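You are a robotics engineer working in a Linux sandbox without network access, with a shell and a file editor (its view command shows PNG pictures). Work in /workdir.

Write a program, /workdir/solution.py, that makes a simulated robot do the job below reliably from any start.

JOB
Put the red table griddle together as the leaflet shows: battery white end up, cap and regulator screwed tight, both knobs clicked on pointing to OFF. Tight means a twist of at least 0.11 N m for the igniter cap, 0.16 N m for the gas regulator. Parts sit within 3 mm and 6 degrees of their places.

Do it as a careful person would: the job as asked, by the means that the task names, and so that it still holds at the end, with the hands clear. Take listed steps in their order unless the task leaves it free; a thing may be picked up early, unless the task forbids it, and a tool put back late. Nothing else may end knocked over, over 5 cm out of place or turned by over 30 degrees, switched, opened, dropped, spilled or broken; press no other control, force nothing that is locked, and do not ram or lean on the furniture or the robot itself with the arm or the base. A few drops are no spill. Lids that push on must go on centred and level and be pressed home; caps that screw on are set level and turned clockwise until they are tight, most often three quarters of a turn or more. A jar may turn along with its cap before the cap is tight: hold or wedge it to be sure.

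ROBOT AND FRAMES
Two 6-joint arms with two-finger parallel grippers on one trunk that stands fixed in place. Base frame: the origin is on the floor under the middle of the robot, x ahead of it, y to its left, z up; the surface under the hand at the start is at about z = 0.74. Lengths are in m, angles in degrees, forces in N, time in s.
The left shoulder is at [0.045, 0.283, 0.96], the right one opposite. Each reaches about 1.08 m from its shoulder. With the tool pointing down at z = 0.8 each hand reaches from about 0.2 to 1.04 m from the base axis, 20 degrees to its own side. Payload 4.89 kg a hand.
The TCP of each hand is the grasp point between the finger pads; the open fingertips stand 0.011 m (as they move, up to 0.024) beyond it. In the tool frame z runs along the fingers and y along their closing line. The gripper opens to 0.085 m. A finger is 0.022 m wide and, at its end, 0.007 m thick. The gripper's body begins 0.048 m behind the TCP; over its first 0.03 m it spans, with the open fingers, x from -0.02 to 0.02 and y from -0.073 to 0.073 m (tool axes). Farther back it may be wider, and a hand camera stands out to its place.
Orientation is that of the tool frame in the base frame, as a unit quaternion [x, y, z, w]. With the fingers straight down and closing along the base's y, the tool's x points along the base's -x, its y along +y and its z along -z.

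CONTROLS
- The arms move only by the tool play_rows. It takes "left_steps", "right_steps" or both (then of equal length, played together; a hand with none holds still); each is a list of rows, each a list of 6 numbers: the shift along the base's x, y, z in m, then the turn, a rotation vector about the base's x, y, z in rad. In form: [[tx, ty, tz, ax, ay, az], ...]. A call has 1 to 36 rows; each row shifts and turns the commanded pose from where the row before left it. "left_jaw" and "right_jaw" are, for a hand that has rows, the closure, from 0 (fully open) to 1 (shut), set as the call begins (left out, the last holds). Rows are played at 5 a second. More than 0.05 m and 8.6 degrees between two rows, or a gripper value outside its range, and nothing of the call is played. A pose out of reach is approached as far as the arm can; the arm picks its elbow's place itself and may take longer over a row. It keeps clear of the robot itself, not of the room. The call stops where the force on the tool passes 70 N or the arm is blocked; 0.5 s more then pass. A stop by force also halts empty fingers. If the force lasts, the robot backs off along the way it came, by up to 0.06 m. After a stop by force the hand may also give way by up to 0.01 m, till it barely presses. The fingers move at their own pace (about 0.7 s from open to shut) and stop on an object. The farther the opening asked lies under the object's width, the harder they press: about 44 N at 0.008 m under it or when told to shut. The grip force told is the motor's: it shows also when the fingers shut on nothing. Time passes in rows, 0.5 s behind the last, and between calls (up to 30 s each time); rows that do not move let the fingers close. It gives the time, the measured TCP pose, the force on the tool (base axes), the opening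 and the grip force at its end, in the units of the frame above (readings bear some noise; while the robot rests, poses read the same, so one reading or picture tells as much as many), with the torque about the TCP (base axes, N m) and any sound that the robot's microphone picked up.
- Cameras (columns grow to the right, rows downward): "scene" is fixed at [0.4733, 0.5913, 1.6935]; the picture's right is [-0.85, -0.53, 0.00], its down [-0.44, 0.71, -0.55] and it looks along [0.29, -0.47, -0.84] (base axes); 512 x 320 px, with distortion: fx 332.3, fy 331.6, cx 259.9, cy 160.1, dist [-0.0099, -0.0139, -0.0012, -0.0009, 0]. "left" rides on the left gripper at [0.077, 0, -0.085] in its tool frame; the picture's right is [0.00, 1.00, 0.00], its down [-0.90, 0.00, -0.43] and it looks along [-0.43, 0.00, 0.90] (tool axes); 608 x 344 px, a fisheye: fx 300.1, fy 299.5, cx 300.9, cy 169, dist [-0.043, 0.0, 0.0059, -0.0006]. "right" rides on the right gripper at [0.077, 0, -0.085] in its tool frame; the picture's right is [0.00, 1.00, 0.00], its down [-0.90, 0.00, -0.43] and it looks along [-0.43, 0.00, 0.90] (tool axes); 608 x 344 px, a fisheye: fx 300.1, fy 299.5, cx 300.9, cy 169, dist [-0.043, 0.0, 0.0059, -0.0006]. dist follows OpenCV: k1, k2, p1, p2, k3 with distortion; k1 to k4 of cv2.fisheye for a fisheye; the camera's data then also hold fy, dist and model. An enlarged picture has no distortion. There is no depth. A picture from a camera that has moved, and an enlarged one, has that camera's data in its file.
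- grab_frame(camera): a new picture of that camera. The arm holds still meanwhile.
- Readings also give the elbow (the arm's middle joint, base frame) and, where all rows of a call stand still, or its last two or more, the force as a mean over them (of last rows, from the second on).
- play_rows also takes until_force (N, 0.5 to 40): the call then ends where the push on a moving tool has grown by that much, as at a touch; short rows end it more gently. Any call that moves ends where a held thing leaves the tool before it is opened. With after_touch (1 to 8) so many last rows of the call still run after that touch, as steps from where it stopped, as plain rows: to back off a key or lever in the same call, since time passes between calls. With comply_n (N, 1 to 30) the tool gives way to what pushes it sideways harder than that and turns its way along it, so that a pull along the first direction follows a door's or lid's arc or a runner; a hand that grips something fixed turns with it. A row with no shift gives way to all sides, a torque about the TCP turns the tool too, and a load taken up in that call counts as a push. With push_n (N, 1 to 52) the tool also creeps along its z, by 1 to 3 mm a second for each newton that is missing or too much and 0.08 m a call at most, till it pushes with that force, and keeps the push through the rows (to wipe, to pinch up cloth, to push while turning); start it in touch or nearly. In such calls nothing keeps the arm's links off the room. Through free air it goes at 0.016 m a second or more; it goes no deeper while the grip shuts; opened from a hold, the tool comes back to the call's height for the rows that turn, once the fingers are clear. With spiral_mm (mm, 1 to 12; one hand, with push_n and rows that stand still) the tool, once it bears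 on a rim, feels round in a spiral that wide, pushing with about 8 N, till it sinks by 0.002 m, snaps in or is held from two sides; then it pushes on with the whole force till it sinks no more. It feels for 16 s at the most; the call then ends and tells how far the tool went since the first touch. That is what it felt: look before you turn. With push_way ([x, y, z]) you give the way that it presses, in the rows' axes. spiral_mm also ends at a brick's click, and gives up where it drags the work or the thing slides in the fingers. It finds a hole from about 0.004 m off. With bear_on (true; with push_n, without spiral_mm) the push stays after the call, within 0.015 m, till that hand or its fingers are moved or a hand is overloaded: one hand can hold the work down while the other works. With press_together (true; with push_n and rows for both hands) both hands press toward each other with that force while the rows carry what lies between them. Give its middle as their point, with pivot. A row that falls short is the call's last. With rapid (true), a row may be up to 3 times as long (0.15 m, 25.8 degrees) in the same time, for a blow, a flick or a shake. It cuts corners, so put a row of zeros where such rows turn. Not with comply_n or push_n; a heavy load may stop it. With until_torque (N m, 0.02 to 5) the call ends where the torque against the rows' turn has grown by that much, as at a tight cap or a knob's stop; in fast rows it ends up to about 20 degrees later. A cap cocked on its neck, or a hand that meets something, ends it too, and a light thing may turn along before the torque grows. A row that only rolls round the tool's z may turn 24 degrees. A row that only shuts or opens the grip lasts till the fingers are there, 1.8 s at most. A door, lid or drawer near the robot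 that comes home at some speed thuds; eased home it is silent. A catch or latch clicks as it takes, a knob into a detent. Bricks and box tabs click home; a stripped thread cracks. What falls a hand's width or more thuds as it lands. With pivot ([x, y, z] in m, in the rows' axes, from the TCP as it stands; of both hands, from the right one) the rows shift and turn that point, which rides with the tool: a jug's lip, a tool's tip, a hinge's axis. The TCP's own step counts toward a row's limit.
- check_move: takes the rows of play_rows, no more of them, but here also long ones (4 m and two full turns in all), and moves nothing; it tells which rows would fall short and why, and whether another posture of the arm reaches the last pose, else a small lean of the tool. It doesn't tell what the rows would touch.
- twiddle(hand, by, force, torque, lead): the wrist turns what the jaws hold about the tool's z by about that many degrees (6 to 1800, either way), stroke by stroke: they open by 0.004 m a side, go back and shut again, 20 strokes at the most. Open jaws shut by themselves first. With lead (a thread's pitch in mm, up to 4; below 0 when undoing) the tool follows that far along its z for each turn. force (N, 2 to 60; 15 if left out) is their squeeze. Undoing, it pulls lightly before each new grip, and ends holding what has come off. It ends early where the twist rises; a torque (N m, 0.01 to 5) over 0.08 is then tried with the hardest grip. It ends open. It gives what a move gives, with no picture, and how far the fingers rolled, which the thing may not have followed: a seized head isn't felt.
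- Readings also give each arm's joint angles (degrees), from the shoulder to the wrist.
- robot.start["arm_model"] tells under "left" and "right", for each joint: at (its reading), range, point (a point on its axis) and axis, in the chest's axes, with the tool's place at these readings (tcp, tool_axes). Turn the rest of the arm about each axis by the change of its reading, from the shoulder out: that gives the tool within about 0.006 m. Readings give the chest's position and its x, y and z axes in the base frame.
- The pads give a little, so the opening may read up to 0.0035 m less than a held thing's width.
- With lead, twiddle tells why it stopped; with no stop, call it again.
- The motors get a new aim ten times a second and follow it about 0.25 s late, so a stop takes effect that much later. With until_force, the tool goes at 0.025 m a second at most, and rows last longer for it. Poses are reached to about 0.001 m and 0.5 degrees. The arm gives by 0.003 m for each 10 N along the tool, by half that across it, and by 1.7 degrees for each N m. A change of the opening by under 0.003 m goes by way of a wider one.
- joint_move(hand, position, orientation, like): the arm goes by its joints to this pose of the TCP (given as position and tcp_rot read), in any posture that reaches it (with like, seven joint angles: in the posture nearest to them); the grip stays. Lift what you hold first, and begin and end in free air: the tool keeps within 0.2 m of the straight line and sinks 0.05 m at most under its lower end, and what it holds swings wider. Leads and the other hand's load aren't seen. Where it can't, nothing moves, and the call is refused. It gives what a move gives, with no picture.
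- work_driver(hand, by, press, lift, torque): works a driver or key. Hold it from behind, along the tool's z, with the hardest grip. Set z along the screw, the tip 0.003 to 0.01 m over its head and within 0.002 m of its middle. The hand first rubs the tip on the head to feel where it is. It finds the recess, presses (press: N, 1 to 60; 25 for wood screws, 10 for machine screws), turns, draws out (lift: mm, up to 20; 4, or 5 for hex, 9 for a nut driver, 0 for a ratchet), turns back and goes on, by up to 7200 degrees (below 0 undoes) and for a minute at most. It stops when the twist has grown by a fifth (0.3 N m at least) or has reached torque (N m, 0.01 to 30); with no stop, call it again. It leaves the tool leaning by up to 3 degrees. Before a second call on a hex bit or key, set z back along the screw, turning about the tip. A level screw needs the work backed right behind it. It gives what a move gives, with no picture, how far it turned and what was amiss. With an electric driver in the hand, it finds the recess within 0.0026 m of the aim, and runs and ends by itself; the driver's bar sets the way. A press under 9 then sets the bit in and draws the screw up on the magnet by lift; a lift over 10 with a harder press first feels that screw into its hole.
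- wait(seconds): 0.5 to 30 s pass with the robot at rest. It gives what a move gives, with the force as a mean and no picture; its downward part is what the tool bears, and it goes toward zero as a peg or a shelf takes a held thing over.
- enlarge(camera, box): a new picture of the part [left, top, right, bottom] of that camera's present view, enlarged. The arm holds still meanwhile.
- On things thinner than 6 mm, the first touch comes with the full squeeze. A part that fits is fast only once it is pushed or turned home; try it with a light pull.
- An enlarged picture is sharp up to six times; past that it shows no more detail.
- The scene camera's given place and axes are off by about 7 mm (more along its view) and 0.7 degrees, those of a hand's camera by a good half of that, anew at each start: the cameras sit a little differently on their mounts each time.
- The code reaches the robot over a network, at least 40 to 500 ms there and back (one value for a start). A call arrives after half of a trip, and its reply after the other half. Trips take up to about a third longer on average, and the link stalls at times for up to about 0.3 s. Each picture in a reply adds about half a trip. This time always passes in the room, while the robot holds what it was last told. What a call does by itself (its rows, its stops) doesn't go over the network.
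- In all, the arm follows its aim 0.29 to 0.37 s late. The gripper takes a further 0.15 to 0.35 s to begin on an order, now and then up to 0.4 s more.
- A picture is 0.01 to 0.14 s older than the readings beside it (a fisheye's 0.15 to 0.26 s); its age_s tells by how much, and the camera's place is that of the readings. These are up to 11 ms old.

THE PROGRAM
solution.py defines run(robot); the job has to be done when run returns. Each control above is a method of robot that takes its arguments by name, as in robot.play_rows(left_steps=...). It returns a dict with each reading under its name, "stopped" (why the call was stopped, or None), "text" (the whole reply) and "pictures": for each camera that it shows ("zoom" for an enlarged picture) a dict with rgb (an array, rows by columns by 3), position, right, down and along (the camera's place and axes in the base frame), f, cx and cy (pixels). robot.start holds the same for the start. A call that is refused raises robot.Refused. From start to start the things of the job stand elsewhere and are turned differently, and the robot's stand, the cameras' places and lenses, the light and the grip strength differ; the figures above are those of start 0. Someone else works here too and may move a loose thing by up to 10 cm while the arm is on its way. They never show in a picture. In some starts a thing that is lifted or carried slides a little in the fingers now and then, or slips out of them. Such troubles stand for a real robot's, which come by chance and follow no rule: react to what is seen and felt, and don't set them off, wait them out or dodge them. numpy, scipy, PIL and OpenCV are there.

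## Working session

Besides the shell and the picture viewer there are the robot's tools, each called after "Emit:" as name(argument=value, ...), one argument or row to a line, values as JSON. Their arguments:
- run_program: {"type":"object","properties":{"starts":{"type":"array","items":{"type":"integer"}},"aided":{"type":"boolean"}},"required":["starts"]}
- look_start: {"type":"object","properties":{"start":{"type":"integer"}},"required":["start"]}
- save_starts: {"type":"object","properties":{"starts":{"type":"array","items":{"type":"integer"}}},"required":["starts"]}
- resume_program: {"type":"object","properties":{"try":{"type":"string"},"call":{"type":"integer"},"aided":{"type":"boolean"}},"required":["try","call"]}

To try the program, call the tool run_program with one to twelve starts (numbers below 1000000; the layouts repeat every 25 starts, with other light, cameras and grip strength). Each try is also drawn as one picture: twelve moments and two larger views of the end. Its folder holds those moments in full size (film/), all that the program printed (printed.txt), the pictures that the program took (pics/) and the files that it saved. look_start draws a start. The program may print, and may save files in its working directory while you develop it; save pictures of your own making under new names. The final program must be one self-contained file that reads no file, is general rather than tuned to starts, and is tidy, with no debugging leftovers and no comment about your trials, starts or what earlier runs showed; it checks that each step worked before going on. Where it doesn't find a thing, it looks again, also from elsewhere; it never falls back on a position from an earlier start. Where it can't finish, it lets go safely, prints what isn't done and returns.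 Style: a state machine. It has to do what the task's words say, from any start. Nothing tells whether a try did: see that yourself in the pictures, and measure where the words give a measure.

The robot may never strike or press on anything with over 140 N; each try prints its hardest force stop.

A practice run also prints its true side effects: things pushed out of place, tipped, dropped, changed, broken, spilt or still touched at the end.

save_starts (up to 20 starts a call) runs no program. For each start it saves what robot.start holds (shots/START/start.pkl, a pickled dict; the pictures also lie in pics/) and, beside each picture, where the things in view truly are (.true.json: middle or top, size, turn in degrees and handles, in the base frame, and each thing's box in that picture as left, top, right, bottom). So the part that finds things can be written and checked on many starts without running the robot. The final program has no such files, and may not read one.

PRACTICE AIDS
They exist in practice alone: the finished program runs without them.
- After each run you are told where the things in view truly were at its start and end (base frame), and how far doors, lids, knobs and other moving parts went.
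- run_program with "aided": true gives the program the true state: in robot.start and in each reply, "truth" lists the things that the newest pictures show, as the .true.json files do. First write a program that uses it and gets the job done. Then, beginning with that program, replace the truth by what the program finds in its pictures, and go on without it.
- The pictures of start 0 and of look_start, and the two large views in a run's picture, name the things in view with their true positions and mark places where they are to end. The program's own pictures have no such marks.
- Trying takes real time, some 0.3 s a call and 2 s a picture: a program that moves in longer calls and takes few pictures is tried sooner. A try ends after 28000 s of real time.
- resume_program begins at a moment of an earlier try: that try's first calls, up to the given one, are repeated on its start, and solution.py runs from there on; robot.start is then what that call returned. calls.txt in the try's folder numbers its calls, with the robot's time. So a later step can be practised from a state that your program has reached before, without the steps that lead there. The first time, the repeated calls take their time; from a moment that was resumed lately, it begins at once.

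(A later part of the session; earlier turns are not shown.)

```bash
cd /workdir; cat dev/src/e_things.py
```

```text
# ---------------------------------------------------------------- the parts and their places

ROUND = [turn(z=yaw) for yaw in range(-180, 180, 15)]
HALF_TURNS = [turn(), turn(z=180)]
TILTS = (0, -8, 8, -15, 15, -23, 23, -32, 32, -45, 45)
ALL_TILTS = sorted({quarter + tilt for quarter in (-180, -90, 0, 90) for tilt in TILTS})


@dataclass(frozen=True, eq=False)
class Hold:
    """One way to pinch a part."""
    tool: np.ndarray    # the tool's pose in the part's frame
    frame: np.ndarray   # a turn in the part's frame that brings y onto the closing line
    width: float
    cost: float
    flat: bool          # the part is so thin that the fingertips must touch what it lies on


def pinches(points, width, depths, frames=(turn(),), tilts=TILTS, cost=0.0):
    """Holds from above in each frame, tilted about the closing line. The fingertips go a depth past a point."""
    holds = []
    for (rank, depth), tilt in itertools.product(enumerate(depths), tilts):
        slant = np.radians(abs((tilt + 45) % 90 - 45))
        tool = DOWN @ turn(y=tilt) @ shift(z=(depth - 11 * np.sin(slant)) / np.cos(slant) - fingertip(width))
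        holds += [Hold(shift(*point) @ frame @ tool, frame, width, cost + rank + place / 3, depth == 0)
                  for (place, point), frame in itertools.product(enumerate(points), frames)]
    return holds


@dataclass(frozen=True, eq=False)
class Kind:
    name: str
    shape: Shape
    holds: list = ()
    same: list = (turn(),)      # the motions that leave the thing as it is
    round: bool = False         # its outline is the same all round its z
    lean: float = 45.0          # how far the hand may lean at the seat
    entry: float = 0.0          # how far over its seat the part may first touch
    rest: float = 0.0           # how far over its seat it comes to bear
    slop: float = 2.0           # how much higher than that it may be let go
    click: float = 0.0          # the push that clicks it on, in N
    lead: float = 0.0           # the pitch of its thread
    twist: float = 0.0          # the twist that it is tightened with, in N m

    def steady(self, turns):
        """Those of the turns in which the thing stays put, as poses on the spot at the origin."""
        corners = [moved(pose, self.shape.corners) for pose in turns]
        return np.reshape([shift(*-moved(pose, self.shape.centre)[:2], -points[:, 2].min()) @ pose
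                           for pose, points in zip(turns, corners)
                           if np.ptp(points[:, 2]) < 4 * np.ptp(points, axis=0).min()], (-1, 4, 4))

    def rests(self, hold, upright):
        """How the thing can be put down, upright or else on its side, with the closing line of a hold level."""
        turns = [turn(y=tilt) @ inv(hold.frame) for tilt in (-90, 0, 90, 180)]
        return self.steady([turn()] if upright else [pose for pose in turns if abs(pose[2, 2]) < 0.01])

    @cached_property
    def faces(self):
        """The different ways in which the thing can lie level."""
        turns = [turn(), turn(x=180), turn(y=90), turn(y=-90), turn(x=90), turn(x=-90)]
        return self.steady([pose for i, pose in enumerate(turns) if not any(
            np.allclose(pose[2, :3], (other @ same)[2, :3])
            for other in turns[:i] for same in (ROUND if self.round else self.same))])

    @cached_property
    def plain_holds(self):
        """The first choice of holds, from above and with a level closing line; the straightest first."""
        holds = [hold for hold in self.holds if hold.cost == 0 and hold.tool[2, 2] < -0.9 and abs(hold.tool[2, 1]) < 0.01]
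        return sorted(holds, key=lambda hold: hold.tool[2, 2])


def guard_kind(name, length):
    places = (0, -25, 25, -45, 45)
    holds = (pinches([(0, y, 46) for y in places], 3, [6.5], [turn(z=90)])
             + pinches([(0, y, 26) for y in places], 52, [5], [turn(y=90) @ turn(z=90)], cost=2)
             + pinches([(0, y, 26) for y in places], 52, [0], [turn(y=90) @ turn(z=90)], [0], cost=3))
    same = [half @ flip for half in HALF_TURNS for flip in (turn(), shift(z=52) @ DOWN)]
    return Kind(name, guard_shape(length), holds, same, lean=15, entry=22, slop=8)


BODY = Kind('body', body_shape(), pinches([(-88.5, 0, 62)], 3, [8], [turn(z=90), turn(z=-90)], [0]))
BLOCK = Kind('guard block', BLOCK_SHAPE)
HOLDER = Kind('battery holder', HOLDER_SHAPE)
BURNER = Kind('burner tube', BURNER_SHAPE,
              pinches([(0, 0, 9), (-25, 0, 9), (25, 0, 9)], 18, [6.8, 4.5],
                      [turn(x=roll) @ half for roll in [-5, 5, *range(-180, 180, 10)] for half in HALF_TURNS]),
              entry=9.5)
BATTERY = Kind('battery', BATTERY_SHAPE,
               pinches([(0, 0, 41), (0, 0, 25)], 14, [9, 5.5], tilts=ALL_TILTS)
               + pinches([(0, 0, 25), (-7, 0, 25), (7, 0, 25)], 50, [5.5], [turn(x=90), turn(x=-90)], cost=4),
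               ROUND, round=True, entry=42, rest=13)
CAP = Kind('igniter cap', CAP_SHAPE, pinches([(0, 0, 10)], 28, [6, 3], tilts=ALL_TILTS),
           ROUND, round=True, entry=18, rest=4.5, lead=2, twist=0.22)
REGULATOR = Kind('gas regulator', REGULATOR_SHAPE, pinches([(0, 0, 28)], 36, [8, 4], tilts=ALL_TILTS),
                 ROUND, round=True, entry=12, rest=7, lead=1.5, twist=0.3)
KNOB = Kind('knob', KNOB_SHAPE, pinches([(0, 0, 10)], 36, [6.5], ROUND, ALL_TILTS),
            round=True, lean=15, entry=12, click=25)
LONG_GUARD, SHORT_GUARD = guard_kind('long guard', 180), guard_kind('short guard', 120)
CUP = Kind('drip cup', CUP_SHAPE,
           pinches([(0, -24.6, 34), (6, -24.6, 34)], 3, [8], HALF_TURNS)
           + pinches([(0, 0, 30), (0, 0, 20)], 51, [8], tilts=ALL_TILTS, cost=1)
           + pinches([(0, 0, 30), (0, 0, 20)], 45, [8], [turn(z=90)], ALL_TILTS, cost=1),
           HALF_TURNS, entry=13, slop=4)
PLATE = Kind('cooking plate', plate_shape(),
             pinches([(88.5, y, 29) for y in (0, -20, 20)], 3, [8], [turn(z=90), turn(z=-90)]),
             lean=15, entry=12, slop=5)


class Thing:
    """A thing that lies by itself, or one that rides on a base: a holder, the body or a hand."""

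    def __init__(self, kind, seat=None, base=None, local=None):
        self.kind, self.shape, self.seat = kind, kind.shape, seat
        self.base, self.local = base, local
        self.home, self.done, self.attempts = None, False, 0

    @property
    def pose(self):
        if self.base is None:
            return self.local
        return None if self.base.pose is None else self.base.pose @ self.local

    @property
    def centre(self):
        return moved(self.pose, self.shape.centre)

    def put(self, pose, base=None):
        self.base, self.local = base, pose if base is None else inv(base.pose) @ pose

    def points(self):
        return moved(self.pose, self.shape.hull)


def leaflet(holder, block):
    """The parts in the leaflet's order, each with its seat on the body."""
    return [
        Thing(BURNER, shift(0, 60, 33.7)),
        Thing(BURNER, shift(0, -60, 33.7)),
        Thing(BATTERY, shift(-133, 110, 16), holder, shift(z=6)),
        Thing(CAP, shift(-133, 110, 48)),
        Thing(REGULATOR, shift(-133, -110, 50)),
        Thing(KNOB, shift(-133, 43, 48)),
        Thing(KNOB, shift(-133, -43, 48)),
        Thing(LONG_GUARD, shift(95.7, 35, 34), block, shift(40, 0, 6)),
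        Thing(SHORT_GUARD, shift(0, -145.7, 34) @ turn(z=90), block, shift(0, 0, 6)),
        Thing(SHORT_GUARD, shift(0, 145.7, 34) @ turn(z=90), block, shift(-40, 0, 6)),
        Thing(CUP, shift(117.5, -102.1, 25)),
        Thing(PLATE, shift(z=70))]


# ---------------------------------------------------------------- where things are

SURE, LIKELY, FAINT = 0.85, 0.62, 0.45


def cells(points, size):
    return np.round(points[:, :2] / size) @ [1, 1000]


def squared(kind, pose):
    """The same place of a round thing, spun so that its y is level."""
    return pose @ turn(z=np.degrees(np.arctan2(pose[2, 1], pose[2, 0]))) if kind.round else pose


def pointed(kind, pose, views):
    """A knob's pose turned to where its pointer is seen; any other pose as it is."""
    turns = [turned for view in views if kind is KNOB and (turned := pointer_turn(view, pose)) is not None]
    return pose @ turn(z=np.median(turns)) if turns else pose


def misfit(kind, pose, seat):
    """How far a part is from its seat, in mm and in degrees."""
    apart = norm(moved(pose, kind.shape.centre) - moved(seat, kind.shape.centre))
    if kind.same is ROUND:
        return apart, angle(pose[:3, 2], seat[:3, 2])
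    return apart, min(norm(rotvec(inv(seat @ same) @ pose)) for same in kind.same)


class World:
    """Where the things are, as far as the pictures have shown. The views of a list are all of one hand."""

    def __init__(self):
        self.body, self.block, self.holder = Thing(BODY), Thing(BLOCK), Thing(HOLDER)
        self.parts = leaflet(self.holder, self.block)
        self.things = [self.body, self.block, self.holder] + self.parts
        self.table, self.clutter = np.zeros((0, 2), np.float32), np.zeros((0, 3))
        self.surveyed = False

    def riders(self, base):
        return [thing for thing in self.parts if thing.base is base]

    def known(self, *but):
        return [thing for thing in self.things if thing.pose is not None and thing not in but]

    def loose(self):
        """What lies by itself, the things that are easiest to tell first."""
        order = [BODY, PLATE, BLOCK, HOLDER, CAP, BATTERY, BURNER, KNOB, REGULATOR, CUP, LONG_GUARD, SHORT_GUARD]
        return sorted((thing for thing in self.things if thing.base is None), key=lambda thing: order.index(thing.kind))

    def seat(self, part):
        return self.body.pose @ part.seat

    def gaps(self, shape, pose, but, within):
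        return [within] + [clearance(shape, pose, thing.shape, thing.pose, within) for thing in self.known(*but)]

    def gap(self, shape, pose, *but, within=8.0):
        """The least gap from a shape to the table top and the things."""
        return min(shape.lowest(pose) - TABLE_TOP, *self.gaps(shape, pose, but, within))

    def room(self, thing, pose):
        """How far a thing that rests at a pose stays from the table's edge and the other things."""
        return min(depth_in(self.table, moved(pose, thing.shape.corners)).min(),
                   *self.gaps(thing.shape, pose, [thing, *self.riders(thing)], 20))

    def top_along(self, start, end, radius, *but):
        """The height of the highest thing within radius of a level path."""
        points = np.vstack([np.zeros((0, 3))] + [thing.points() for thing in self.known(*but)])
        way, to = (end - start)[:2], points[:, :2] - start[:2]
        off = norm(to - np.clip(to @ way / (way @ way + 1e-9), 0, 1)[:, None] * way, axis=1)
        return points[off < radius, 2].max(initial=TABLE_TOP)

    def free_spots(self, part):
        """A few places on the table with room all round, those that are roomy and near both arms first."""
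        spots = grid(np.arange(640, 900, 15), np.arange(-400, 600, 15), [TABLE_TOP + 15])
        room = np.min([depth_in(self.table, spots), norm(spots[:, None] - self.clutter, axis=2).min(1, initial=120)]
                      + [thing.shape.distance(thing.pose, spots, 120) for thing in self.known(part)], 0)
        chosen = []
        for spot in spots[room > 45][np.argsort((norm(spots[:, :2] - [660, 0], axis=1) - 2.5 * room)[room > 45])]:
            if all(norm(spot - other) > 60 for other in chosen):
                chosen.append(spot)
        return [spot[:2] for spot in chosen[:6]]

    def add_table(self, view):
        self.table = cv2.convexHull(np.vstack([self.table, np.float32(view.bare_points(True)[:, :2])]))[:, 0]

    def note_clutter(self, views):
        """With all things known, what else hides the table has no part in the job."""
        views = self.sight(views)
        bare, hidden = (np.vstack([view.bare_points(table) for view in views]) for table in (True, False))
        _, first = np.unique(cells(hidden, 15), return_index=True)
        hidden = hidden[first[~np.isin(cells(hidden[first], 15), cells(bare, 15))]]
        gaps = np.min([thing.shape.distance(thing.pose, hidden, 40) for thing in self.known()], 0)
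        self.clutter, self.surveyed = hidden[gaps >= 40], True

    def on_table(self, points):
        return (depth_in(self.table, points) > 0) & ~np.isin(cells(points, 15), cells(self.clutter, 15))

    def sight(self, views, *but):
        return [view.among([(thing.shape, thing.pose, 1.0) for thing in self.known(*but)]) for view in views]

    def outlook(self, thing, views):
        """What to look for, a holder together with what it holds, and the views with all else as a backdrop."""
        riders = [] if thing is self.body else self.riders(thing)
        solids = [solid.placed(rider.local) for rider in riders for solid in rider.shape.solids]
        return Shape(thing.shape.solids + solids, 3) if riders else thing.shape, self.sight(views, thing, *riders)

    def shows(self, views, thing):
        """Whether the views would show enough of a thing that is where it is thought to be."""
        shape, views = self.outlook(thing, views)
        seen = [view.tally(shape, thing.pose[None], 0)[1, 0, 0] for view in views]
        return sum(seen) > due_share(shape, views)

    def confirm(self, thing, views, spread=RESTING, axes=np.eye(3)):
        """Looks for a thing right where it is thought to be."""
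        shape, views = self.outlook(thing, views)
        return search_near(shape, thing.pose, views, spread, axes)

    def seeds(self, kind, shape, views, tumbled):
        """Poses strewn over the places that show the shape's colours and that no known thing explains."""
        count, points = 24000 if tumbled else 9000, np.vstack([view.odd_points(shape) for view in views])
        points = points[self.on_table(points) & (tumbled | (points[:, 2] < TABLE_TOP + 1))]
        if not len(points):
            return None
        _, cell, crowd = np.unique(cells(points, shape.radius + 10), return_inverse=True, return_counts=True)
        weight = np.minimum(1, 100 / crowd[cell])
        points = points[RANDOM.choice(len(points), count, p=weight / weight.sum())]
        poses = np.array([turn(z=yaw) for yaw in range(0, 360, 2)])[RANDOM.integers(0, 180, count)]
        if tumbled:
            lots = np.array_split(poses @ RANDOM.choice(kind.faces, count), 3)
            poses = np.vstack([jiggled(shape, lot, size, TUMBLED, np.eye(3)) for lot, size in zip(lots, (0, 6, 16))])
            points[:, 2] += RANDOM.choice([0, 0, 10, 25], count) * RANDOM.random(count)
        under = (RANDOM.choice(shape.hull, count) - shape.centre) * np.sqrt(RANDOM.random((count, 1)))
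        poses = centred(shape, poses[:, :3, :3], points - (poses[:, :3, :3] @ under[..., None])[..., 0])
        poses[:, 2, 3] += points[:, 2] - shape.lowest(poses)
        return poses

    def hunt(self, thing, views, tumbled):
        """Looks for a thing all over the views: upright on the table or, if tumbled, lying anyhow."""
        shape, views = self.outlook(thing, views)
        views = [view.without_known_edges() for view in views]
        seeds = self.seeds(thing.kind, shape, views, tumbled)
        if seeds is None:
            return 0.0, None
        spread, count = (TUMBLED, 80) if tumbled else (RESTING, 40)
        finds = search(shape, seeds, views, spread, max(5, shape.radius / 6), count, allowed=partial(self.vacant, thing))
        if tumbled:
            finds += self.level_finds(thing, best_of(finds)[1], views)
        return best_of((merit * self.possible(thing, pose), pose) for merit, pose in finds)

    def vacant(self, thing, poses):
        """Whether the middle of a thing at each pose is over the table and clear of the known things."""
        middles, inner = poses[:, :3] @ np.r_[thing.shape.centre, 1], np.ptp(thing.shape.corners, axis=0).min() / 2
        vacant = self.on_table(middles)
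        for other in self.known(thing, *self.riders(thing)):
            least = 5 if other.shape.colours == thing.shape.colours else min(inner, 9) - 4
            vacant &= other.shape.distance(other.pose, middles, 6) > least
        return vacant

    def possible(self, thing, pose):
        """Whether a thing at a pose is borne by something and not inside anything."""
        return self.vacant(thing, pose[None])[0] and abs(self.gap(thing.shape, pose, thing, *self.riders(thing))) < 6

    def level_finds(self, thing, near, views):
        """Finds near a pose in which the thing lies level on what is under it; they count a little more."""
        shape, finds = thing.shape, []
        centre = moved(near, shape.centre)
        for face in thing.kind.faces:
            yaws = (turn(z=yaw) @ face for yaw in range(0, 360, 5))
            seeds = centred(shape, np.array(list(yaws))[:, :3, :3], centre)
            pose = raised(seeds[merits(shape, seeds, views, 4).argmax()], 10)
            for _ in range(4):
                pose = raised(pose, -self.gap(shape, pose, thing, within=20))
            seeds[:, 2, 3] = pose[2, 3]
            seeds = jiggled(shape, np.repeat(seeds, 15, 0), 4, RESTING, np.eye(3))
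            finds += [(merit + 0.03, pose) for merit, pose in search(shape, seeds, views, RESTING, 4, 8)]
        return finds

    def place(self, thing, pose):
        """Takes a find. Where something else has moved a thing, its home goes with it."""
        if thing.home is None:
            thing.home = pose
        elif thing.pose is not None and norm((pose - thing.pose)[:3, 3]) > 15:
            thing.home = pose @ inv(thing.pose) @ thing.home
        thing.put(squared(thing.kind, pose) if thing.kind.same is ROUND else pose)

    def seek(self, thing, groups):
        """The best find of a thing whose place is unknown. A part that was seen before may have fallen."""
        fallen, best = self.surveyed and thing.seat is not None, (0.0, None)
        if len(thing.kind.steady([turn()])):
            best = best_of(self.hunt(thing, views, False) for views in groups)
        for enough in (0.93, SURE, SURE - 0.07) * fallen:
            if best[0] < enough:
                best = best_of([best] + [self.hunt(thing, views, True) for views in groups])
        return best

    def review(self, groups, least):
        """Forgets the loose things that are not where they were, and seeks all unknown ones; gives those left over."""
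        for thing in self.loose():
            showing = [views for views in groups if thing.pose is not None and self.shows(views, thing)]
            if showing:
                merit, pose = best_of(self.confirm(thing, views) for views in showing)
                self.place(thing, pose) if merit > LIKELY else thing.put(None)
        for thing in self.loose():
            if thing.pose is None:
                merit, pose = self.seek(thing, groups)
                if merit > least:
                    self.place(thing, pose)
        return [thing for thing in self.loose() if thing.pose is None]
```

```bash
cd /workdir; cat dev/src/f_plans.py
```

```text
# ---------------------------------------------------------------- choosing a hold

CARRY_HEIGHT = TABLE_TOP + 100
MEETING = np.array([700, 0, TABLE_TOP + 200])
Purpose = enum.Enum('Purpose', 'SEAT STAGE PASS SLIDE')


@dataclass
class Stance:
    """A hand holding the part at one of its poses."""
    hand: Hand
    hold: Hold
    pose: np.ndarray
    cost: float = 0.0
    spare: float = 20.0     # how much wider than the part the jaws may be

    @property
    def tool(self):
        return self.pose @ self.hold.tool


@dataclass
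class Plan:
    purpose: Purpose
    pick: Stance
    put: Stance
    then: 'Plan' = None     # how the other hand goes on


def stances(hand, hold, poses, lean=47, slope=12, lift=True):
    """Those of the part's poses at which a hand reaches it with this hold, the least awkward first."""
    tools = poses @ hold.tool
    leans, slopes = np.degrees([np.arccos(np.clip(-tools[:, 2, 2], -1, 1)), np.arcsin(np.abs(tools[:, 2, 1]).clip(0, 1))])
    good = (leans < lean + 1) & (slopes < slope)
    if not good.any():
        return []
    tops = tools.copy()
    tops[:, 2, 3] += np.maximum(CARRY_HEIGHT - poses[:, 2, 3], 30) if lift else 50
    good &= hand.reaches(tools) & hand.reaches(tops)
    costs = leans / 16 + slopes / 8 + np.abs(heading(tools) + 15 * hand.sign) / 60
    return [Stance(hand, hold, poses[i], costs[i]) for i in np.argsort(costs) if good[i]]


def handy(hand, kind, pose):
    """Whether a hand reaches a part at a pose with a plain hold and little lean."""
    lean, poses = 0 if kind.lead else min(15, kind.lean / 1.5), pose @ np.array(kind.same)
    return any(stances(hand, hold, poses, lean, 1) for hold in kind.plain_holds)


def meeting(giver, first, second):
    """The part's pose between the arms at which two tools on it lean alike, each toward its own side."""
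    up, left = -unit(first[:3, 2] + second[:3, 2]), giver.sign * unit(second[:3, 2] - first[:3, 2])
    pose = shift(*MEETING)
    pose[:3, :3] = [np.cross(left, up), left, up]
    return pose @ shift(*-(first + second)[:3, 3] / 2)


class Planner:
    """Finds the next move for a part that lies at a pose."""

    def __init__(self, world, hands, part, pose, lift=True):
        self.world, self.hands, self.part, self.kind, self.lift = world, hands, part, part.kind, lift
        poses = pose @ np.array(self.kind.same)
        picks = (stances(hand, hold, poses, slope=48, lift=lift) for hand in hands for hold in self.kind.holds)
        self.picks = [options for options in picks if options]
        for stance in itertools.chain(*self.picks):
            stance.cost += stance.hold.cost + 2 * (stance.hand.sign * (pose[1, 3] - 40) < 0)
        self.pick = lru_cache(None)(lambda index: self.clearest(self.picks[index], (20, 14, 9, 6)))

    def clearest(self, options, spares, fits=lambda pose: True):
        """The best of the stances in which the hand is clear of everything, or None."""
        best = None
        for stance in options:
            hold = stance.hold
            if best and best.cost <= stance.cost:
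                break
            if self.world.gap(hand_shape(hold.width, False), stance.tool, self.part) < 0.8 or not fits(stance.pose):
                continue
            for spare in (10, 7) if hold.flat else spares:
                shape, cost = hand_shape(hold.width + spare), stance.cost + max(spares[0] - spare, 0) / 8
                if (not best or cost < best.cost) and shape.lowest(stance.tool) > TABLE_TOP + 0.8:
                    gap = min(self.world.gaps(shape, stance.tool, [self.part], 5))
                    if gap > 0.8 and (not best or cost + (5 - gap) / 2 < best.cost):
                        best = replace(stance, cost=cost + (5 - gap) / 2, spare=spare)
        return best

    def move(self, purpose, goals, lean=47, fits=lambda pose: True):
        """The best way for one hand to take the part to one of the poses goals(hold), or None."""
        options, best, least = [], None, np.inf
        for index, (first, *_) in enumerate(self.picks):
            poses = np.reshape(goals(first.hold), (-1, 4, 4))
            puts = stances(first.hand, first.hold, poses, lean, lift=self.lift)
            if puts:
                options.append((first.cost + puts[0].cost, index, puts))
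        for bound, index, puts in sorted(options):
            pick = bound < least and self.pick(index)
            put = pick and pick.cost + puts[0].cost < least and self.clearest(puts, (9,), fits)
            if put and pick.cost + put.cost < least:
                best, least = Plan(purpose, pick, put), pick.cost + put.cost
        return best

    def seats(self):
        return self.world.seat(self.part) @ np.array(self.kind.same)

    def seat(self):
        seats = self.seats()
        return self.move(Purpose.SEAT, lambda hold: seats, self.kind.lean)

    def stage(self, upright, go_on):
        """A move to a free spot on the table from which go_on finds the way."""
        for spot in self.world.free_spots(self.part):
            turns = shift(*spot, TABLE_TOP) @ np.array(ROUND)[:, None]
            plan = self.move(Purpose.STAGE, lambda hold: turns @ self.kind.rests(hold, upright),
                             fits=lambda pose: self.world.room(self.part, pose) > 12)
            if plan and go_on(Planner(self.world, self.hands, self.part, plan.put.pose)):
                return plan
        return None

    def hand_over(self):
        """A way in which one hand picks up a long part and the other takes it over and seats it."""
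        plans = []
        for giver, taker in itertools.permutations(self.hands * (self.part.shape.radius > 60), 2):
            order = sorted((options[0].cost, index) for index, options in enumerate(self.picks)
                           if options[0].hand is giver)
            picks = itertools.islice(filter(None, (self.pick(index) for _, index in order)), 12)
            puts = filter(None, (stances(taker, hold, self.seats(), self.kind.lean) for hold in self.kind.holds))
            puts = sorted(puts, key=lambda options: options[0].cost + options[0].hold.cost)
            puts = list(itertools.islice(filter(None, (self.clearest(options, (9,)) for options in puts)), 24))
            for pick, put, same in itertools.product(picks, puts, self.kind.same):
                first, second = pick.hold.tool, same @ put.hold.tool
                if 40 < angle(first[:3, 2], second[:3, 2]) < 125:
                    pose = meeting(giver, first, second)
                    give, take = Stance(giver, pick.hold, pose), Stance(taker, put.hold, pose @ same)
                    if giver.reaches(give.tool) and taker.reaches(take.tool):
                        plans.append(Plan(Purpose.PASS, pick, give, Plan(Purpose.SEAT, take, put)))
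        plans.sort(key=lambda plan: plan.pick.cost + plan.then.put.cost + plan.then.put.hold.cost)
        return next((plan for plan in plans if self.apart(plan.put, plan.then.pick)), None)

    @staticmethod
    def apart(give, take):
        first, second = (hand_shape(stance.hold.width + stance.spare) for stance in (give, take))
        return all(clearance(first, give.tool, second, take.tool @ shift(z=-back), 10) > 7 for back in (0, 20, 40))

    def short_way(self):
        return self.seat() or self.stage(True, Planner.seat) or self.hand_over()

    def any_way(self):
        return self.short_way() or self.stage(False, Planner.short_way)
```

```bash
cd /workdir; cat dev/src/g_job.py
```

```text
# ---------------------------------------------------------------- the job

# Where the hands look from, as (side, x, y, heading): the first round always, the others while something is missing.
SURVEY_ROUNDS = [
    [('right', 840, -240, 0), ('right', 700, -220, 0), ('left', 840, 400, 0), ('left', 700, 420, 0), ('left', 720, 100, 0)],
    [('left', 850, 100, 0), ('left', 800, 280, 70), ('left', 800, 500, -70),
     ('right', 800, -100, -70), ('right', 820, -280, 70), ('right', 720, 20, 0)],
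    [('right', 680, -300, -90), ('right', 680, -60, 90), ('left', 680, 180, -90), ('left', 680, 580, 90),
     ('left', 880, 580, 0)]]

State = enum.Enum('State', 'CALIBRATE SURVEY CHOOSE APPROACH GRASP SLIDE CARRY AIM HAND_OVER SEAT CLICK SCREW '
                           'RELEASE CHECK RECOVER LOOK_AROUND PARK DONE')


class Job:
    """The state machine. Each state is a method that returns the next state or raises Trouble."""

    def __init__(self, robot):
        self.robot, self.world = robot, World()
        self.hands = {side: Hand(robot, side) for side in ('left', 'right')}
        self.hand = self.hands['right']
        self.part = None        # what is to be gripped
        self.sled = None        # what is to be slid along the table by that grip, if anything
        self.way = None         # how far that is to slide
        self.plan = None
        self.taken_at = None    # the tool's pose as it took the part off something
        self.focus = None       # where to look first after a trouble
        self.looks = self.tries = self.troubles = 0

    def run(self, state=State.CALIBRATE):
        while state is not State.DONE:
            try:
                state = getattr(self, state.name.lower())()
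            except (Trouble, self.robot.Refused) as trouble:
                print(f'{state.name}: {trouble}')
                self.troubles += 1
                state = State.DONE if state is State.PARK else State.PARK if self.troubles > 20 else State.RECOVER
        left = [part.kind.name for part in self.world.parts if not part.done]
        print('Not done: ' + ', '.join(left) if left else 'The griddle is put together.')

    # ---- moving about

    def use(self, hand):
        """Clears the other hand away."""
        if hand is not self.hand:
            self.travel(self.hand.home)
            self.hand = hand

    def travel(self, target, opening=None):
        """Takes the hand, with what it holds, over all that is in the way."""
        hand, held = self.hand, self.world.riders(self.hand)
        start = hand.pose
        points = np.vstack([hand_shape(round(width)).hull for width in (hand.opening, opening or hand.opening)]
                           + [moved(part.local, part.shape.hull) for part in held])
        points = np.vstack([points @ between(start, target, share)[:3, :3].T for share in (0, 0.33, 0.67, 1)])
        hang = -points[:, 2].min()
        radius = norm(points[points[:, 2] < 55 - hang, :2], axis=1).max()
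        top = self.world.top_along(start[:3, 3], target[:3, 3], radius + 15, *held)
        height = hang + (top + 12 if held else max(top + 20, TABLE_TOP + 80))
        path = [raised(pose, height - pose[2, 3]) for pose in (start, target) if pose[2, 3] < height - 3]
        if not held or target[2, 3] >= height - 3:
            path.append(target)
        hand.go(*path, step=25 if held else 45, opening=opening)

    def feel_hold(self):
        if not self.hand.holds(self.plan.pick.hold.width):
            raise Trouble(f'the {self.part.kind.name} is not in the fingers as it should be')

    # ---- finding things

    def calibrate(self):
        for hand in self.hands.values():
            hand.set_jaws(51)
            for offset in (0, 60, 120):
                mount = camera_mount(hand.picture(NEAR_BOX), hand.opening)
                if mount is not None:
                    hand.mount = mount
                    break
                hand.go(shift(offset) @ hand.home)
            else:
                print(f'The {hand.side} camera does not make out its fingers.')
                return State.PARK
        return State.SURVEY

    def survey(self):
        """Finds everything that lies on the table."""
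        world, views = self.world, {side: [] for side in self.hands}
        for viewpoints, least in zip(SURVEY_ROUNDS, (0.76, 0.7, LIKELY)):
            for side, x, y, yaw in viewpoints:
                self.use(self.hands[side])
                self.travel(shift(x, y, TABLE_TOP + 270) @ turn(z=yaw) @ DOWN, 85)
                views[side].append(self.hand.look())
                world.add_table(views[side][-1])
            missing = world.review(views.values(), least)
            if not missing:
                if not world.surveyed:
                    world.note_clutter(views['left'] + views['right'])
                return State.CHOOSE
        print('Not found: ' + ', '.join(thing.kind.name for thing in missing))
        return State.PARK

    def gaze_at(self, point):
        """Views of a place on the table from up to three sides."""
        point, yaws = np.r_[point[:2], TABLE_TOP], (-100, 0, 100) if heading(self.hand.pose) < 0 else (100, 0, -100)
        poses = {hand: [pose for yaw in yaws if (pose := hand.gaze(point, yaw)) is not None]
                 for hand in self.hands.values()}
        self.use(max(poses, key=lambda hand: (len(poses[hand]), hand.sign * (point[1] - 40) + 200 * (hand is self.hand))))
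        views = []
        for pose in poses[self.hand]:
            self.travel(pose, 85)
            views.append(self.hand.look())
        return views

    def look_around(self):
        """Looks closely where something has gone wrong."""
        views = self.gaze_at(self.focus)
        return State.CHOOSE if views and not self.world.review([views], 0.7) else State.SURVEY

    def refind(self, thing, views):
        """Measures a thing anew where it is thought to be."""
        base = thing.base
        if base:
            self.refind(base, views)
        merit, pose = self.world.confirm(thing, views, RIDING if base else RESTING)
        if merit < (FAINT if base else LIKELY):
            self.focus = thing.centre
            if base:
                thing.put(None)
            raise Trouble(f'the {thing.kind.name} is not where it was')
        pose = pointed(thing.kind, pose, views)
        thing.put(pose, base) if base else self.world.place(thing, pose)

    # ---- deciding

    def pull_needed(self, sled, parts, place):
        """How far a thing has to come along its own axis till the parts' places on it are handy."""
        hands = [self.hands['left' if part.pose[1, 3] > 40 else 'right'] for part in parts]
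        for pull in range(0, 130, 5):
            if all(handy(hand, part.kind, sled.pose @ shift(-pull) @ place(part)) for hand, part in zip(hands, parts)):
                return pull and pull + 5
        return 0

    def free_slide(self, sled, way):
        """As much of the way as a thing can slide without meeting another or the table's edge."""
        free = np.zeros(3)
        for share in np.linspace(0, 1, int(norm(way) / 8) + 2)[1:]:
            if self.world.room(sled, shift(*share * way) @ sled.pose) < 3:
                break
            free = share * way
        return free

    def slides(self, todo):
        """The slides that are due before the next part, each as (what slides, what is gripped, the way)."""
        body, block, guards = self.world.body, self.world.block, self.world.riders(self.world.block)
        if self.pull_needed(body, todo[:1], attrgetter('seat')):
            pull = max(self.pull_needed(body, [part], attrgetter('seat')) for part in todo)
            yield body, body, -(pull + 4) * body.pose[:3, 0]
        if todo[0] in guards:
            back = (block.home - block.pose)[:3, 3] * [1, 1, 0]
            if len(guards) == 1 and norm(back) > 25:
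                yield block, guards[0], back
            elif len(guards) > 1:
                yield block, guards[-1], -self.pull_needed(block, guards[:1], attrgetter('local')) * block.pose[:3, 0]

    def choose(self):
        """Takes the next part, or first slides the body or the guard block to where the arms reach it."""
        todo = [part for part in self.world.parts if not part.done]
        if not todo or todo[0].attempts >= 10:
            return State.PARK
        todo[0].attempts += 1
        self.part, self.sled, self.looks, self.tries = todo[0], None, 0, 0
        for sled, handle, way in self.slides(todo) if todo[0].attempts < 5 else ():
            way = self.free_slide(sled, way)
            if norm(way) > 6:
                self.part, self.sled, self.way = handle, sled, way
                break
        return State.APPROACH

    # ---- taking a part

    def approach(self):
        """Hovers over the part and looks at it, until the plan made from that look starts right there."""
        part, self.focus = self.part, self.part.centre
        planner = Planner(self.world, list(self.hands.values()), part, part.pose, lift=not self.sled)
        if self.sled:
            goals = shift(*self.way) @ part.pose @ np.array(part.kind.same)
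            self.plan = planner.move(Purpose.SLIDE, lambda hold: goals, part.kind.lean)
        else:
            self.plan = planner.any_way()
        if self.plan is None or self.looks > 4:
            raise Trouble(f'no way to take the {part.kind.name}')
        self.use(self.plan.pick.hand)
        tool = self.plan.pick.tool
        hover = withdrawn(tool, max(part.points()[:, 2].max() + 35, TABLE_TOP + 80) + 26 - tool[2, 3])
        if self.looks and norm((hover - self.hand.pose)[:3, 3]) < 30 and norm(rotvec(hover @ inv(self.hand.pose))) < 35:
            return State.GRASP
        self.travel(hover, 60)
        self.looks += 1
        self.refind(part, [self.hand.look()])
        return State.APPROACH

    def grasp(self):
        """Comes down round the part, makes sure that it is still there, and shuts the fingers."""
        hand, part, pick = self.hand, self.part, self.plan.pick
        tool = withdrawn(pick.tool, 3 * pick.hold.flat)
        hand.go(withdrawn(tool, hand.pose[2, 3] - tool[2, 3]), opening=pick.hold.width + pick.spare)
        if not hand.move(tool, step=5, until_force=6) and hand.pose[2, 3] > tool[2, 3] + 3:
            raise Trouble(f'the fingers met something on their way to the {part.kind.name}')
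        merit, pose = self.world.confirm(part, [hand.look()], RIDING if part.base else RESTING)
        if merit < FAINT and part.attempts < 4 or merit > LIKELY and norm((pose - part.pose)[:2, 3]) > 7:
            raise Trouble(f'the {part.kind.name} is not between the fingers')
        hand.settle(tool, 1.3)
        if pick.hold.flat:
            hand.move(tool @ shift(z=12), step=2, until_force=3)
        hand.set_jaws(0)
        if not self.sled:
            self.take(hand, pick)
            self.taken_at = hand.pose
        self.feel_hold()
        return State.SLIDE if self.sled else State.CARRY

    def take(self, hand, stance):
        """Notes the part as held; the pads have centred it and turned it to their faces."""
        off = inv(hand.pose) @ stance.tool
        self.part.put(hand.pose @ shift(off[0, 3], 0, off[2, 3]) @ inv(stance.hold.tool), hand)

    def slide(self):
        hand, sled, start = self.hand, self.sled, self.hand.pose
        hand.move(shift(*self.way) @ start, step=5, until_force=35)
        sled.put(shift(*(hand.pose - start)[:2, 3]) @ sled.pose)
        self.let_go()
        self.refind(sled, [hand.look()])
        return State.CHOOSE

    # ---- putting it in its place

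    def goal_tool(self):
        """The tool's pose with the part at its goal."""
        goal = self.plan.put.pose
        if self.plan.purpose is Purpose.SEAT:
            seats = self.world.seat(self.part) @ np.array(self.part.kind.same)
            goal = seats[norm(seats - goal, axis=1)[:, :3].sum(1).argmin()]
        return goal @ inv(self.part.local)

    def carry(self):
        over = {Purpose.SEAT: self.part.kind.entry + 15, Purpose.STAGE: 15, Purpose.PASS: 0}
        self.travel(raised(self.goal_tool(), over[self.plan.purpose]))
        self.feel_hold()
        return State.AIM

    def aim(self):
        """Measures how the part sits in the fingers and, in the same picture, where its seat is."""
        hand, part, world, views = self.hand, self.part, self.world, [self.hand.look()]
        if self.plan.purpose is Purpose.SEAT:
            self.refind(world.body, views)
        merit, pose = world.confirm(part, views, PINCHED, hand.pose[:3, :3])
        if merit < FAINT:
            raise Trouble(f'the {part.kind.name} is not made out in the fingers')
        part.put(pointed(part.kind, pose, views), hand)
        if self.plan.purpose is Purpose.PASS:
            return State.HAND_OVER
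        tool = raised(self.goal_tool(), part.kind.rest * (self.plan.purpose is Purpose.SEAT))
        if world.gap(hand_shape(self.plan.put.hold.width), tool, part) < -2.5:
            raise Trouble(f'the {part.kind.name} has slid too far in the fingers')
        return State.SEAT

    def hand_over(self):
        """The other hand comes from its side and grips the part; only then does this one let go."""
        giver, plan = self.hand, self.plan
        take = replace(plan.then.pick, pose=self.part.pose @ inv(plan.put.pose) @ plan.then.pick.pose)
        taker, ready = take.hand, take.tool @ shift(z=-80)
        taker.go(ready, opening=take.hold.width + take.spare)
        if taker.move(take.tool, step=5, until_force=5):
            taker.settle(take.tool, 1.3)
            taker.set_jaws(0)
        if not taker.holds(take.hold.width):
            taker.set_jaws(take.hold.width + take.spare)
            taker.go(ready, taker.home, step=25)
            giver.set_jaws(0)
            raise Trouble(f'the {taker.side} hand did not get hold of the {self.part.kind.name}')
        giver.set_jaws(plan.put.hold.width + plan.put.spare)
        self.take(taker, take)
        self.plan, self.taken_at = plan.then, None
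        try:
            giver.go(giver.pose @ shift(z=-80), giver.home, step=25)
        finally:
            self.hand = taker
        return State.CARRY

    def seat(self):
        """Lowers the part onto its seat or the table; where it bears too high, it feels round for the way in."""
        hand, kind, goal = self.hand, self.part.kind, self.goal_tool()
        seating = self.plan.purpose is Purpose.SEAT
        entry, rest = (kind.entry, kind.rest) if seating else (2, 0)
        hand.go(raised(goal, max(hand.pose[2, 3] - goal[2, 3], entry + 4)), step=25)
        if hand.move(raised(goal, entry + 3), step=5, until_force=6):
            hand.settle(raised(goal, entry + 3), 0.45 if seating else 3)
            hand.move(raised(goal, rest - (0 if seating and kind is BATTERY else 3)), step=2, until_force=4)
        self.feel_hold()
        if seating and rest + 2 < hand.pose[2, 3] - goal[2, 3] < entry + 2:
            hand.play([STILL] * 4, push_n=kind.click or 8, spiral_mm=3, push_way=[0, 0, -1])
        height = hand.pose[2, 3] - goal[2, 3]
        if height < (rest + kind.slop if seating else 6):
            return State.CLICK if seating and kind.click else State.RELEASE
        self.tries += 1
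        hand.go(raised(hand.pose, entry + 15 - min(height, entry)), step=10)
        self.feel_hold()
        if self.tries > 3:
            raise Trouble(f'the {kind.name} does not go down onto its place')
        return State.AIM

    def click(self):
        """Pushes the part home, and tries it with a light pull."""
        hand, kind = self.hand, self.part.kind
        for push in (kind.click, 1.3 * kind.click, 1.6 * kind.click):
            hand.play([STILL] * 10, push_n=push, push_way=[0, 0, -1])
            if not hand.move(raised(hand.pose, 16), step=1, until_force=3):
                return State.RELEASE
        raise Trouble(f'the {kind.name} does not click on')

    def let_go(self):
        """Opens the fingers a little and rises to where the camera sees the part."""
        hand = self.hand
        hand.set_jaws(hand.opening + 10)
        clear = self.part.points()[:, 2].max() + 30 - hand.pose[2, 3]
        hand.go(raised(hand.pose, max(clear, 10)), step=12)
        hand.go(raised(hand.pose, 28), opening=60)

    def release(self):
        part, world, self.focus = self.part, self.world, self.part.centre
        if self.plan.purpose is Purpose.STAGE:
            world.place(part, self.plan.put.pose)
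            self.let_go()
            return State.CHOOSE
        part.put(world.seat(part), world.body)
        if part.kind.lead:
            return State.SCREW
        self.let_go()
        return State.CHECK

    def screw(self):
        """Grips the part upright and screws it on. One that binds within two turns is undone and set again."""
        hand, part, kind = self.hand, self.part, self.part.kind
        hold = kind.plain_holds[0]
        hand.set_jaws(hold.width + 10)
        upright = raised(part.pose, kind.rest) @ turn(z=heading(hand.pose) - heading(part.pose)) @ hold.tool
        hand.go(upright, step=10)
        hand.settle(upright, 0.7)
        rolled = 0.0
        while rolled < 2500:
            rolled += max(hand.screw(1080, torque=kind.twist, lead=kind.lead), 10)
            if 'torque asked for' in hand.text:
                break
        if rolled < 720:
            hand.screw(-rolled - 360, lead=-kind.lead)
        self.let_go()
        if not 720 <= rolled < 2500:
            part.put(raised(part.pose, kind.rest))
            raise Trouble(f'the {kind.name} does not run onto its thread')
        return State.CHECK

    def check(self):
        """Looks whether the part sits in its place; in doubt, from three sides."""
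        part, world = self.part, self.world
        for spread in (RIDING, TUMBLED):
            views = [self.hand.look()] if spread is RIDING else self.gaze_at(part.centre)
            self.refind(world.body, views)
            merit, pose = world.confirm(part, views, spread)
            apart, askew = misfit(part.kind, pointed(part.kind, pose, views), world.seat(part))
            if merit > LIKELY and apart < 2.8 and askew < 5.5:
                part.done = True
                return State.CHOOSE
        part.put(pose if merit > LIKELY else None)
        raise Trouble(f'the {part.kind.name} does not sit in its place')

    # ---- troubles and the end

    def set_down(self):
        """Frees the hand: what it still holds goes back to where it was taken, or onto a free spot."""
        hand, world = self.hand, self.world
        for part in world.riders(hand):
            self.focus = part.centre
            if hand.opening < 1 or 'left the tool' in hand.stopped:
                part.put(None)
                continue
            tools = [self.taken_at] if self.taken_at is not None else [
                shift(*spot - part.centre[:2], TABLE_TOP - part.shape.lowest(part.pose)) @ hand.pose
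                for spot in world.free_spots(part)]
            tool = next((tool for tool in tools if hand.reaches(tool)), None)
            if tool is not None and norm((tool - hand.pose)[:3, 3]) > 5 and self.troubles < 22:
                self.travel(raised(tool, 25))
            hand.move(raised(hand.pose, TABLE_TOP - 5 - part.shape.lowest(part.pose)), step=3, until_force=4)
            self.focus = part.centre
            part.put(part.pose)
        hand.set_jaws(hand.opening + 10)
        hand.go(withdrawn(hand.pose, max(0, TABLE_TOP + 130 - hand.pose[2, 3])), step=15)

    def recover(self):
        self.set_down()
        if self.part and self.part.base is self.world.body and not self.part.done:
            return State.SCREW if self.part.kind.lead else State.CHECK
        return State.LOOK_AROUND if self.world.surveyed else State.SURVEY

    def park(self):
        self.set_down()
        self.travel(self.hand.home)
        return State.DONE


def run(robot):
    Job(robot).run()
```

```bash
cd /workdir; cat dev/lg.py dev/vl.py dev/t8.py dev/t10.py dev/drops.py
```

```text
"""lg.py run [from [to]] : compact log"""
import sys,re
run=sys.argv[1]; a=int(sys.argv[2]) if len(sys.argv)>2 else 0; b=int(sys.argv[3]) if len(sys.argv)>3 else 99999; n=0
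for l in open(f'/workdir/runs/{run}/log.txt'):
    m=re.search(r'#(\d+)',l)
    if m: n=int(m[1])
    if not a<=n<=b: continue
    l=re.sub(r' +',' ',l.rstrip())
    l=re.sub(r"\{'(left|right)_jaw': ([\d.]+)\}",lambda m:f'jaw{85*(1-float(m[2])):.0f}',l)
    for x,y in(("'",""),(' play',''),('until_force: ','uf'),('[ ','['),(' ]',']'),(', ',' '),('-0. ','0 '),(' 0. ',' 0 '),('; the commanded pose is now the measured one',''),('stopped in row','row'),(' (right hand)',''),(' (left hand)',''),('push_way: [0 0 -1]',''),('the push on the tool grew by','push+')): l=l.replace(x,y)
    l=re.sub(r'F=\[(\S+) (\S+) (\S+)\]',lambda m:'F=[%.0f %.0f %.0f]'%tuple(map(float,m.groups())) if max(abs(float(x)) for x in m.groups())>1.8 else '',l)
    l=re.sub(r' g=0\.\d','',l); l=re.sub(r' t=\d+','',l); l=re.sub(r' +',' ',l)
    print(l[:260])
"""vl.py run n [n ...] [-raw] [-s scale] : montage of looks with the model after the state drawn"""
from lib import *
import sys
class _R: start=pickle.load(open('/workdir/shots/0/start.pkl','rb'))
def world_of(d):
    W=World(); H={h:Hand(_R,h) for h in('left','right')}
    for h,x in d['hands'].items(): vars(H[h]).update(x)
    ref=lambda b: None if b is None else H[b] if isinstance(b,str) else W.things[b]
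    for t,x in zip(W.things,d['things']): vars(t).update(x,base=ref(x['base']))
    W.table=d['table']; return W,H,ref(d['part'])
def load(run,n,after=False):
    l=pickle.load(open(f'/workdir/runs/{run}/look{n:03d}.pkl','rb')); pic=dict(l['pic']); pic['rgb']=cv2.imdecode(pic['rgb'],1)
    W,H,part=world_of(l['after' if after else 'job']); h=H[l['hand']]
    v=View(pic,h.mount,h.tint); v=v.among([(hand_shape(l['job']['hands'][l['hand']]['opening'],False),v.tool,0.7)])
    return l,v,W,h,part
def looks(run): return sorted(int(f[-7:-4]) for f in glob.glob(f'/workdir/runs/{run}/look*.pkl'))
def tile(ims,cols,out):
    h=max(i.shape[0] for i in ims); w=max(i.shape[1] for i in ims); rows=(len(ims)+cols-1)//cols
    M=np.zeros((h*rows,w*cols,3),np.uint8)
    for k,i in enumerate(ims): M[k//cols*h:k//cols*h+i.shape[0],k%cols*w:k%cols*w+i.shape[1]]=i
    cv2.imwrite(out,M)
if __name__=='__main__':
    a=sys.argv[1:]; raw='-raw' in a; a=[x for x in a if x!='-raw']; S=None
    if '-s' in a: i=a.index('-s'); S=float(a[i+1]); del a[i:i+2]
    ims=[]; run=None; items=[]
    for x in a:
        if '_' in x: run=x
        else: items.append((run,int(x)))
    for run,n in items:
        l,v,W,h,part=load(run,n,True)
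        its=[] if raw else [(t.shape,t.pose if t.base is not h else v.tool@t.local) for t in W.known()]
        cols=1 if len(items)==1 else 2 if len(items) in(2,4) else 3 if len(items)<10 else 4
        s=S or min(1500/cols,900)/v.size[0]; im=None
        base=draw(v,[],s,1.3)[::-1,::-1].copy()
        for sh,T in its:
            vv=v.among([(a_,b_,0.5) for a_,b_ in its if b_ is not T])
            P,uv,nn=vv.edge_points(sh,T)
            if not len(P): continue
            o,g=vv.nearest_edges(uv,nn,2)
            for u,oo,gg in list(zip(uv,o,g))[::2]: cv2.circle(base,tuple((((u+.5)*s-.5)*16).astype(int)),12,(255,0,255) if gg<2.4 else (0,255,0) if abs(oo)<1 else (255,255,0),-1,cv2.LINE_AA,4)
        im=base[::-1,::-1].copy(); cv2.putText(im,f"{run} {n} {l['state']}",(5,15),0,.5,(0,255,255),1); ims.append(im)
    tile(ims,cols,'/workdir/pics/v.png')
from drops import *
import os
C=pickle.load(open('drops.pkl','rb'))
ims=[]
ids=list(map(int,sys.argv[2:]))
for run in sorted({C[i]['run'][-2:] for i in ids}):
  found={}; R='017_start'+run; L=[load(R,n,True) for n in looks(R)[:5]]; W0=L[-1][2]; W0.note_clutter([x[1] for x in L]); print(run,len(W0.clutter),W0.clutter[W0.on_table(W0.clutter+[0,0,0])|(depth_in(W0.table,W0.clutter)>30)].min(0,initial=9999).round())
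  for i,c in enumerate(C):
    if not c['run'].endswith(run): continue
    if i not in ids:
        if os.path.exists(f'/tmp/good{i}.pkl'): found.update(pickle.load(open(f'/tmp/good{i}.pkl','rb')))
        continue
    L=[load(c['run'],n) for n in c['looks'][-3:]]; l,_,W,h,p=load(c['run'],c['looks'][-1],True)
    W.clutter=W0.clutter
    for k,T in found.items(): W.things[k].put(T)
    views=[x[1] for x in L]; t0=time.time()
    [W.place(t,W.confirm(t,views)[1]) for t in (W.body,W.block,W.parts[-1]) if t.pose is not None and t.base is None and W.shows(views,t)]; t0=time.time(); m,T=W.hunt(p,views,True); m0=0
    if T is None: print(i,c['name'],'none'); continue
    ctr=moved(T,p.shape.centre); e=None if c['truth'] is None else (ctr-c['truth'][:3]).round()
    if e is not None and norm(e)<9: found[W.things.index(p)]=T; pickle.dump({W.things.index(p):T},open(f'/tmp/good{i}.pkl','wb'))
    print(i,c['name'],f'{m0:.2f} {m:.2f}',e,'up',T[2,:3].round(2),f'{time.time()-t0:.0f}s',flush=True)
    c['found']=(m,T); pickle.dump((c,dict(found)),open(f'/tmp/found{i}.pkl','wb'))
    v=views[1]; im,M=crop(v,ctr if c['truth'] is None else c['truth'][:3],max(55,p.shape.radius*1.25),168)
    for u in v.edge_points(p.shape,T)[1][::3]: cv2.circle(im,tuple(((u-M[:,2])/M[0,0]*16).astype(int)),8,(255,0,255),-1,cv2.LINE_AA,4)
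    cv2.putText(im,f"{i} {m:.2f}",(3,12),0,.45,(0,255,255)); ims.append(im)
tile(ims,9,f'/workdir/pics/{sys.argv[1]}.png')
from drops import *
ims=[]
for i in map(int,sys.argv[1:]):
    c,found=pickle.load(open(f'/tmp/found{i}.pkl','rb')); m,T=c['found']
    for n in c['looks'][-3:]:
        l,v,W,h,p=load(c['run'],n); s=300/v.size[0]
        im=cv2.resize(np.clip(v.rgb[...,::-1]*1.3,0,255).astype(np.uint8),None,fx=s,fy=s,interpolation=cv2.INTER_AREA)
        for u in v.edge_points(p.shape,T)[1][::3]: cv2.circle(im,tuple((u*s*16).astype(int)),10,(255,0,255),-1,cv2.LINE_AA,4)
        cv2.circle(im,tuple((v.project(c['truth'][None,:3])[0]*s).astype(int)),4,(0,255,255),1)
        im=im[::-1,::-1].copy(); cv2.putText(im,f"{i} {m:.2f}",(3,12),0,.45,(0,255,255)); ims.append(im)
tile(ims,6,'/workdir/pics/v.png')
from vl import *
import re,ast
def cases(pat='017'):
    out=[]
    for f in sorted(glob.glob(f'/workdir/runs/{pat}*/log.txt')):
        run=f.split('/')[3]; cur=None
        for l in open(f):
            if l.startswith('DROPPED'): cur=dict(run=run,name=l[8:l.index('[')].strip(),at=np.array(l[l.index('[')+1:l.index(']')].split(),float),looks=[],truth=None); out.append(cur)
            elif re.match('[A-Z]+ #',l): cur=None
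            elif cur and ' look ' in l: cur['looks'].append(int(l.split()[0][1:]))
            elif cur and l.startswith('TRUTH'):
                t=ast.literal_eval(l[6:])
                if t: cur['truth']=np.r_[np.array(t[0][1])*1000,t[0][2]]
    return out
def crop(v,c,r,S=210):
    u=v.project(c[None])[0]; k=r*v.focal/norm(c-v.eye); M=np.float32([[-k*2/S,0,u[0]+k],[0,-k*2/S,u[1]+k]])
    return np.clip(cv2.warpAffine(v.rgb[...,::-1],M,(S,S),flags=cv2.INTER_LINEAR|cv2.WARP_INVERSE_MAP)*1.3,0,255).astype(np.uint8),M
if __name__=='__main__':
    C=cases(); pickle.dump(C,open('drops.pkl','wb')); ims=[]
    order=['burner','battery','cap','regulator','knob','guard','cup','plate']
    for i,c in sorted(enumerate(C),key=lambda x:[k for k,o in enumerate(order) if o in x[1]['name']][0]):
        l,v,W,h,p=load(c['run'],c['looks'][-2])
        ctr=c['truth'][:3] if c['truth'] is not None else c['at']*[1,1,0]+[0,0,750]
        im,_=crop(v,ctr,max(55,p.shape.radius*1.25),168); cv2.putText(im,f"{i} {c['run'][-2:]} {'?' if c['truth'] is None else int(ctr[2]-740)}",(3,12),0,.45,(0,255,255)); ims.append(im)
    print(len(C)); tile(ims,9,'/workdir/pics/v.png')
```

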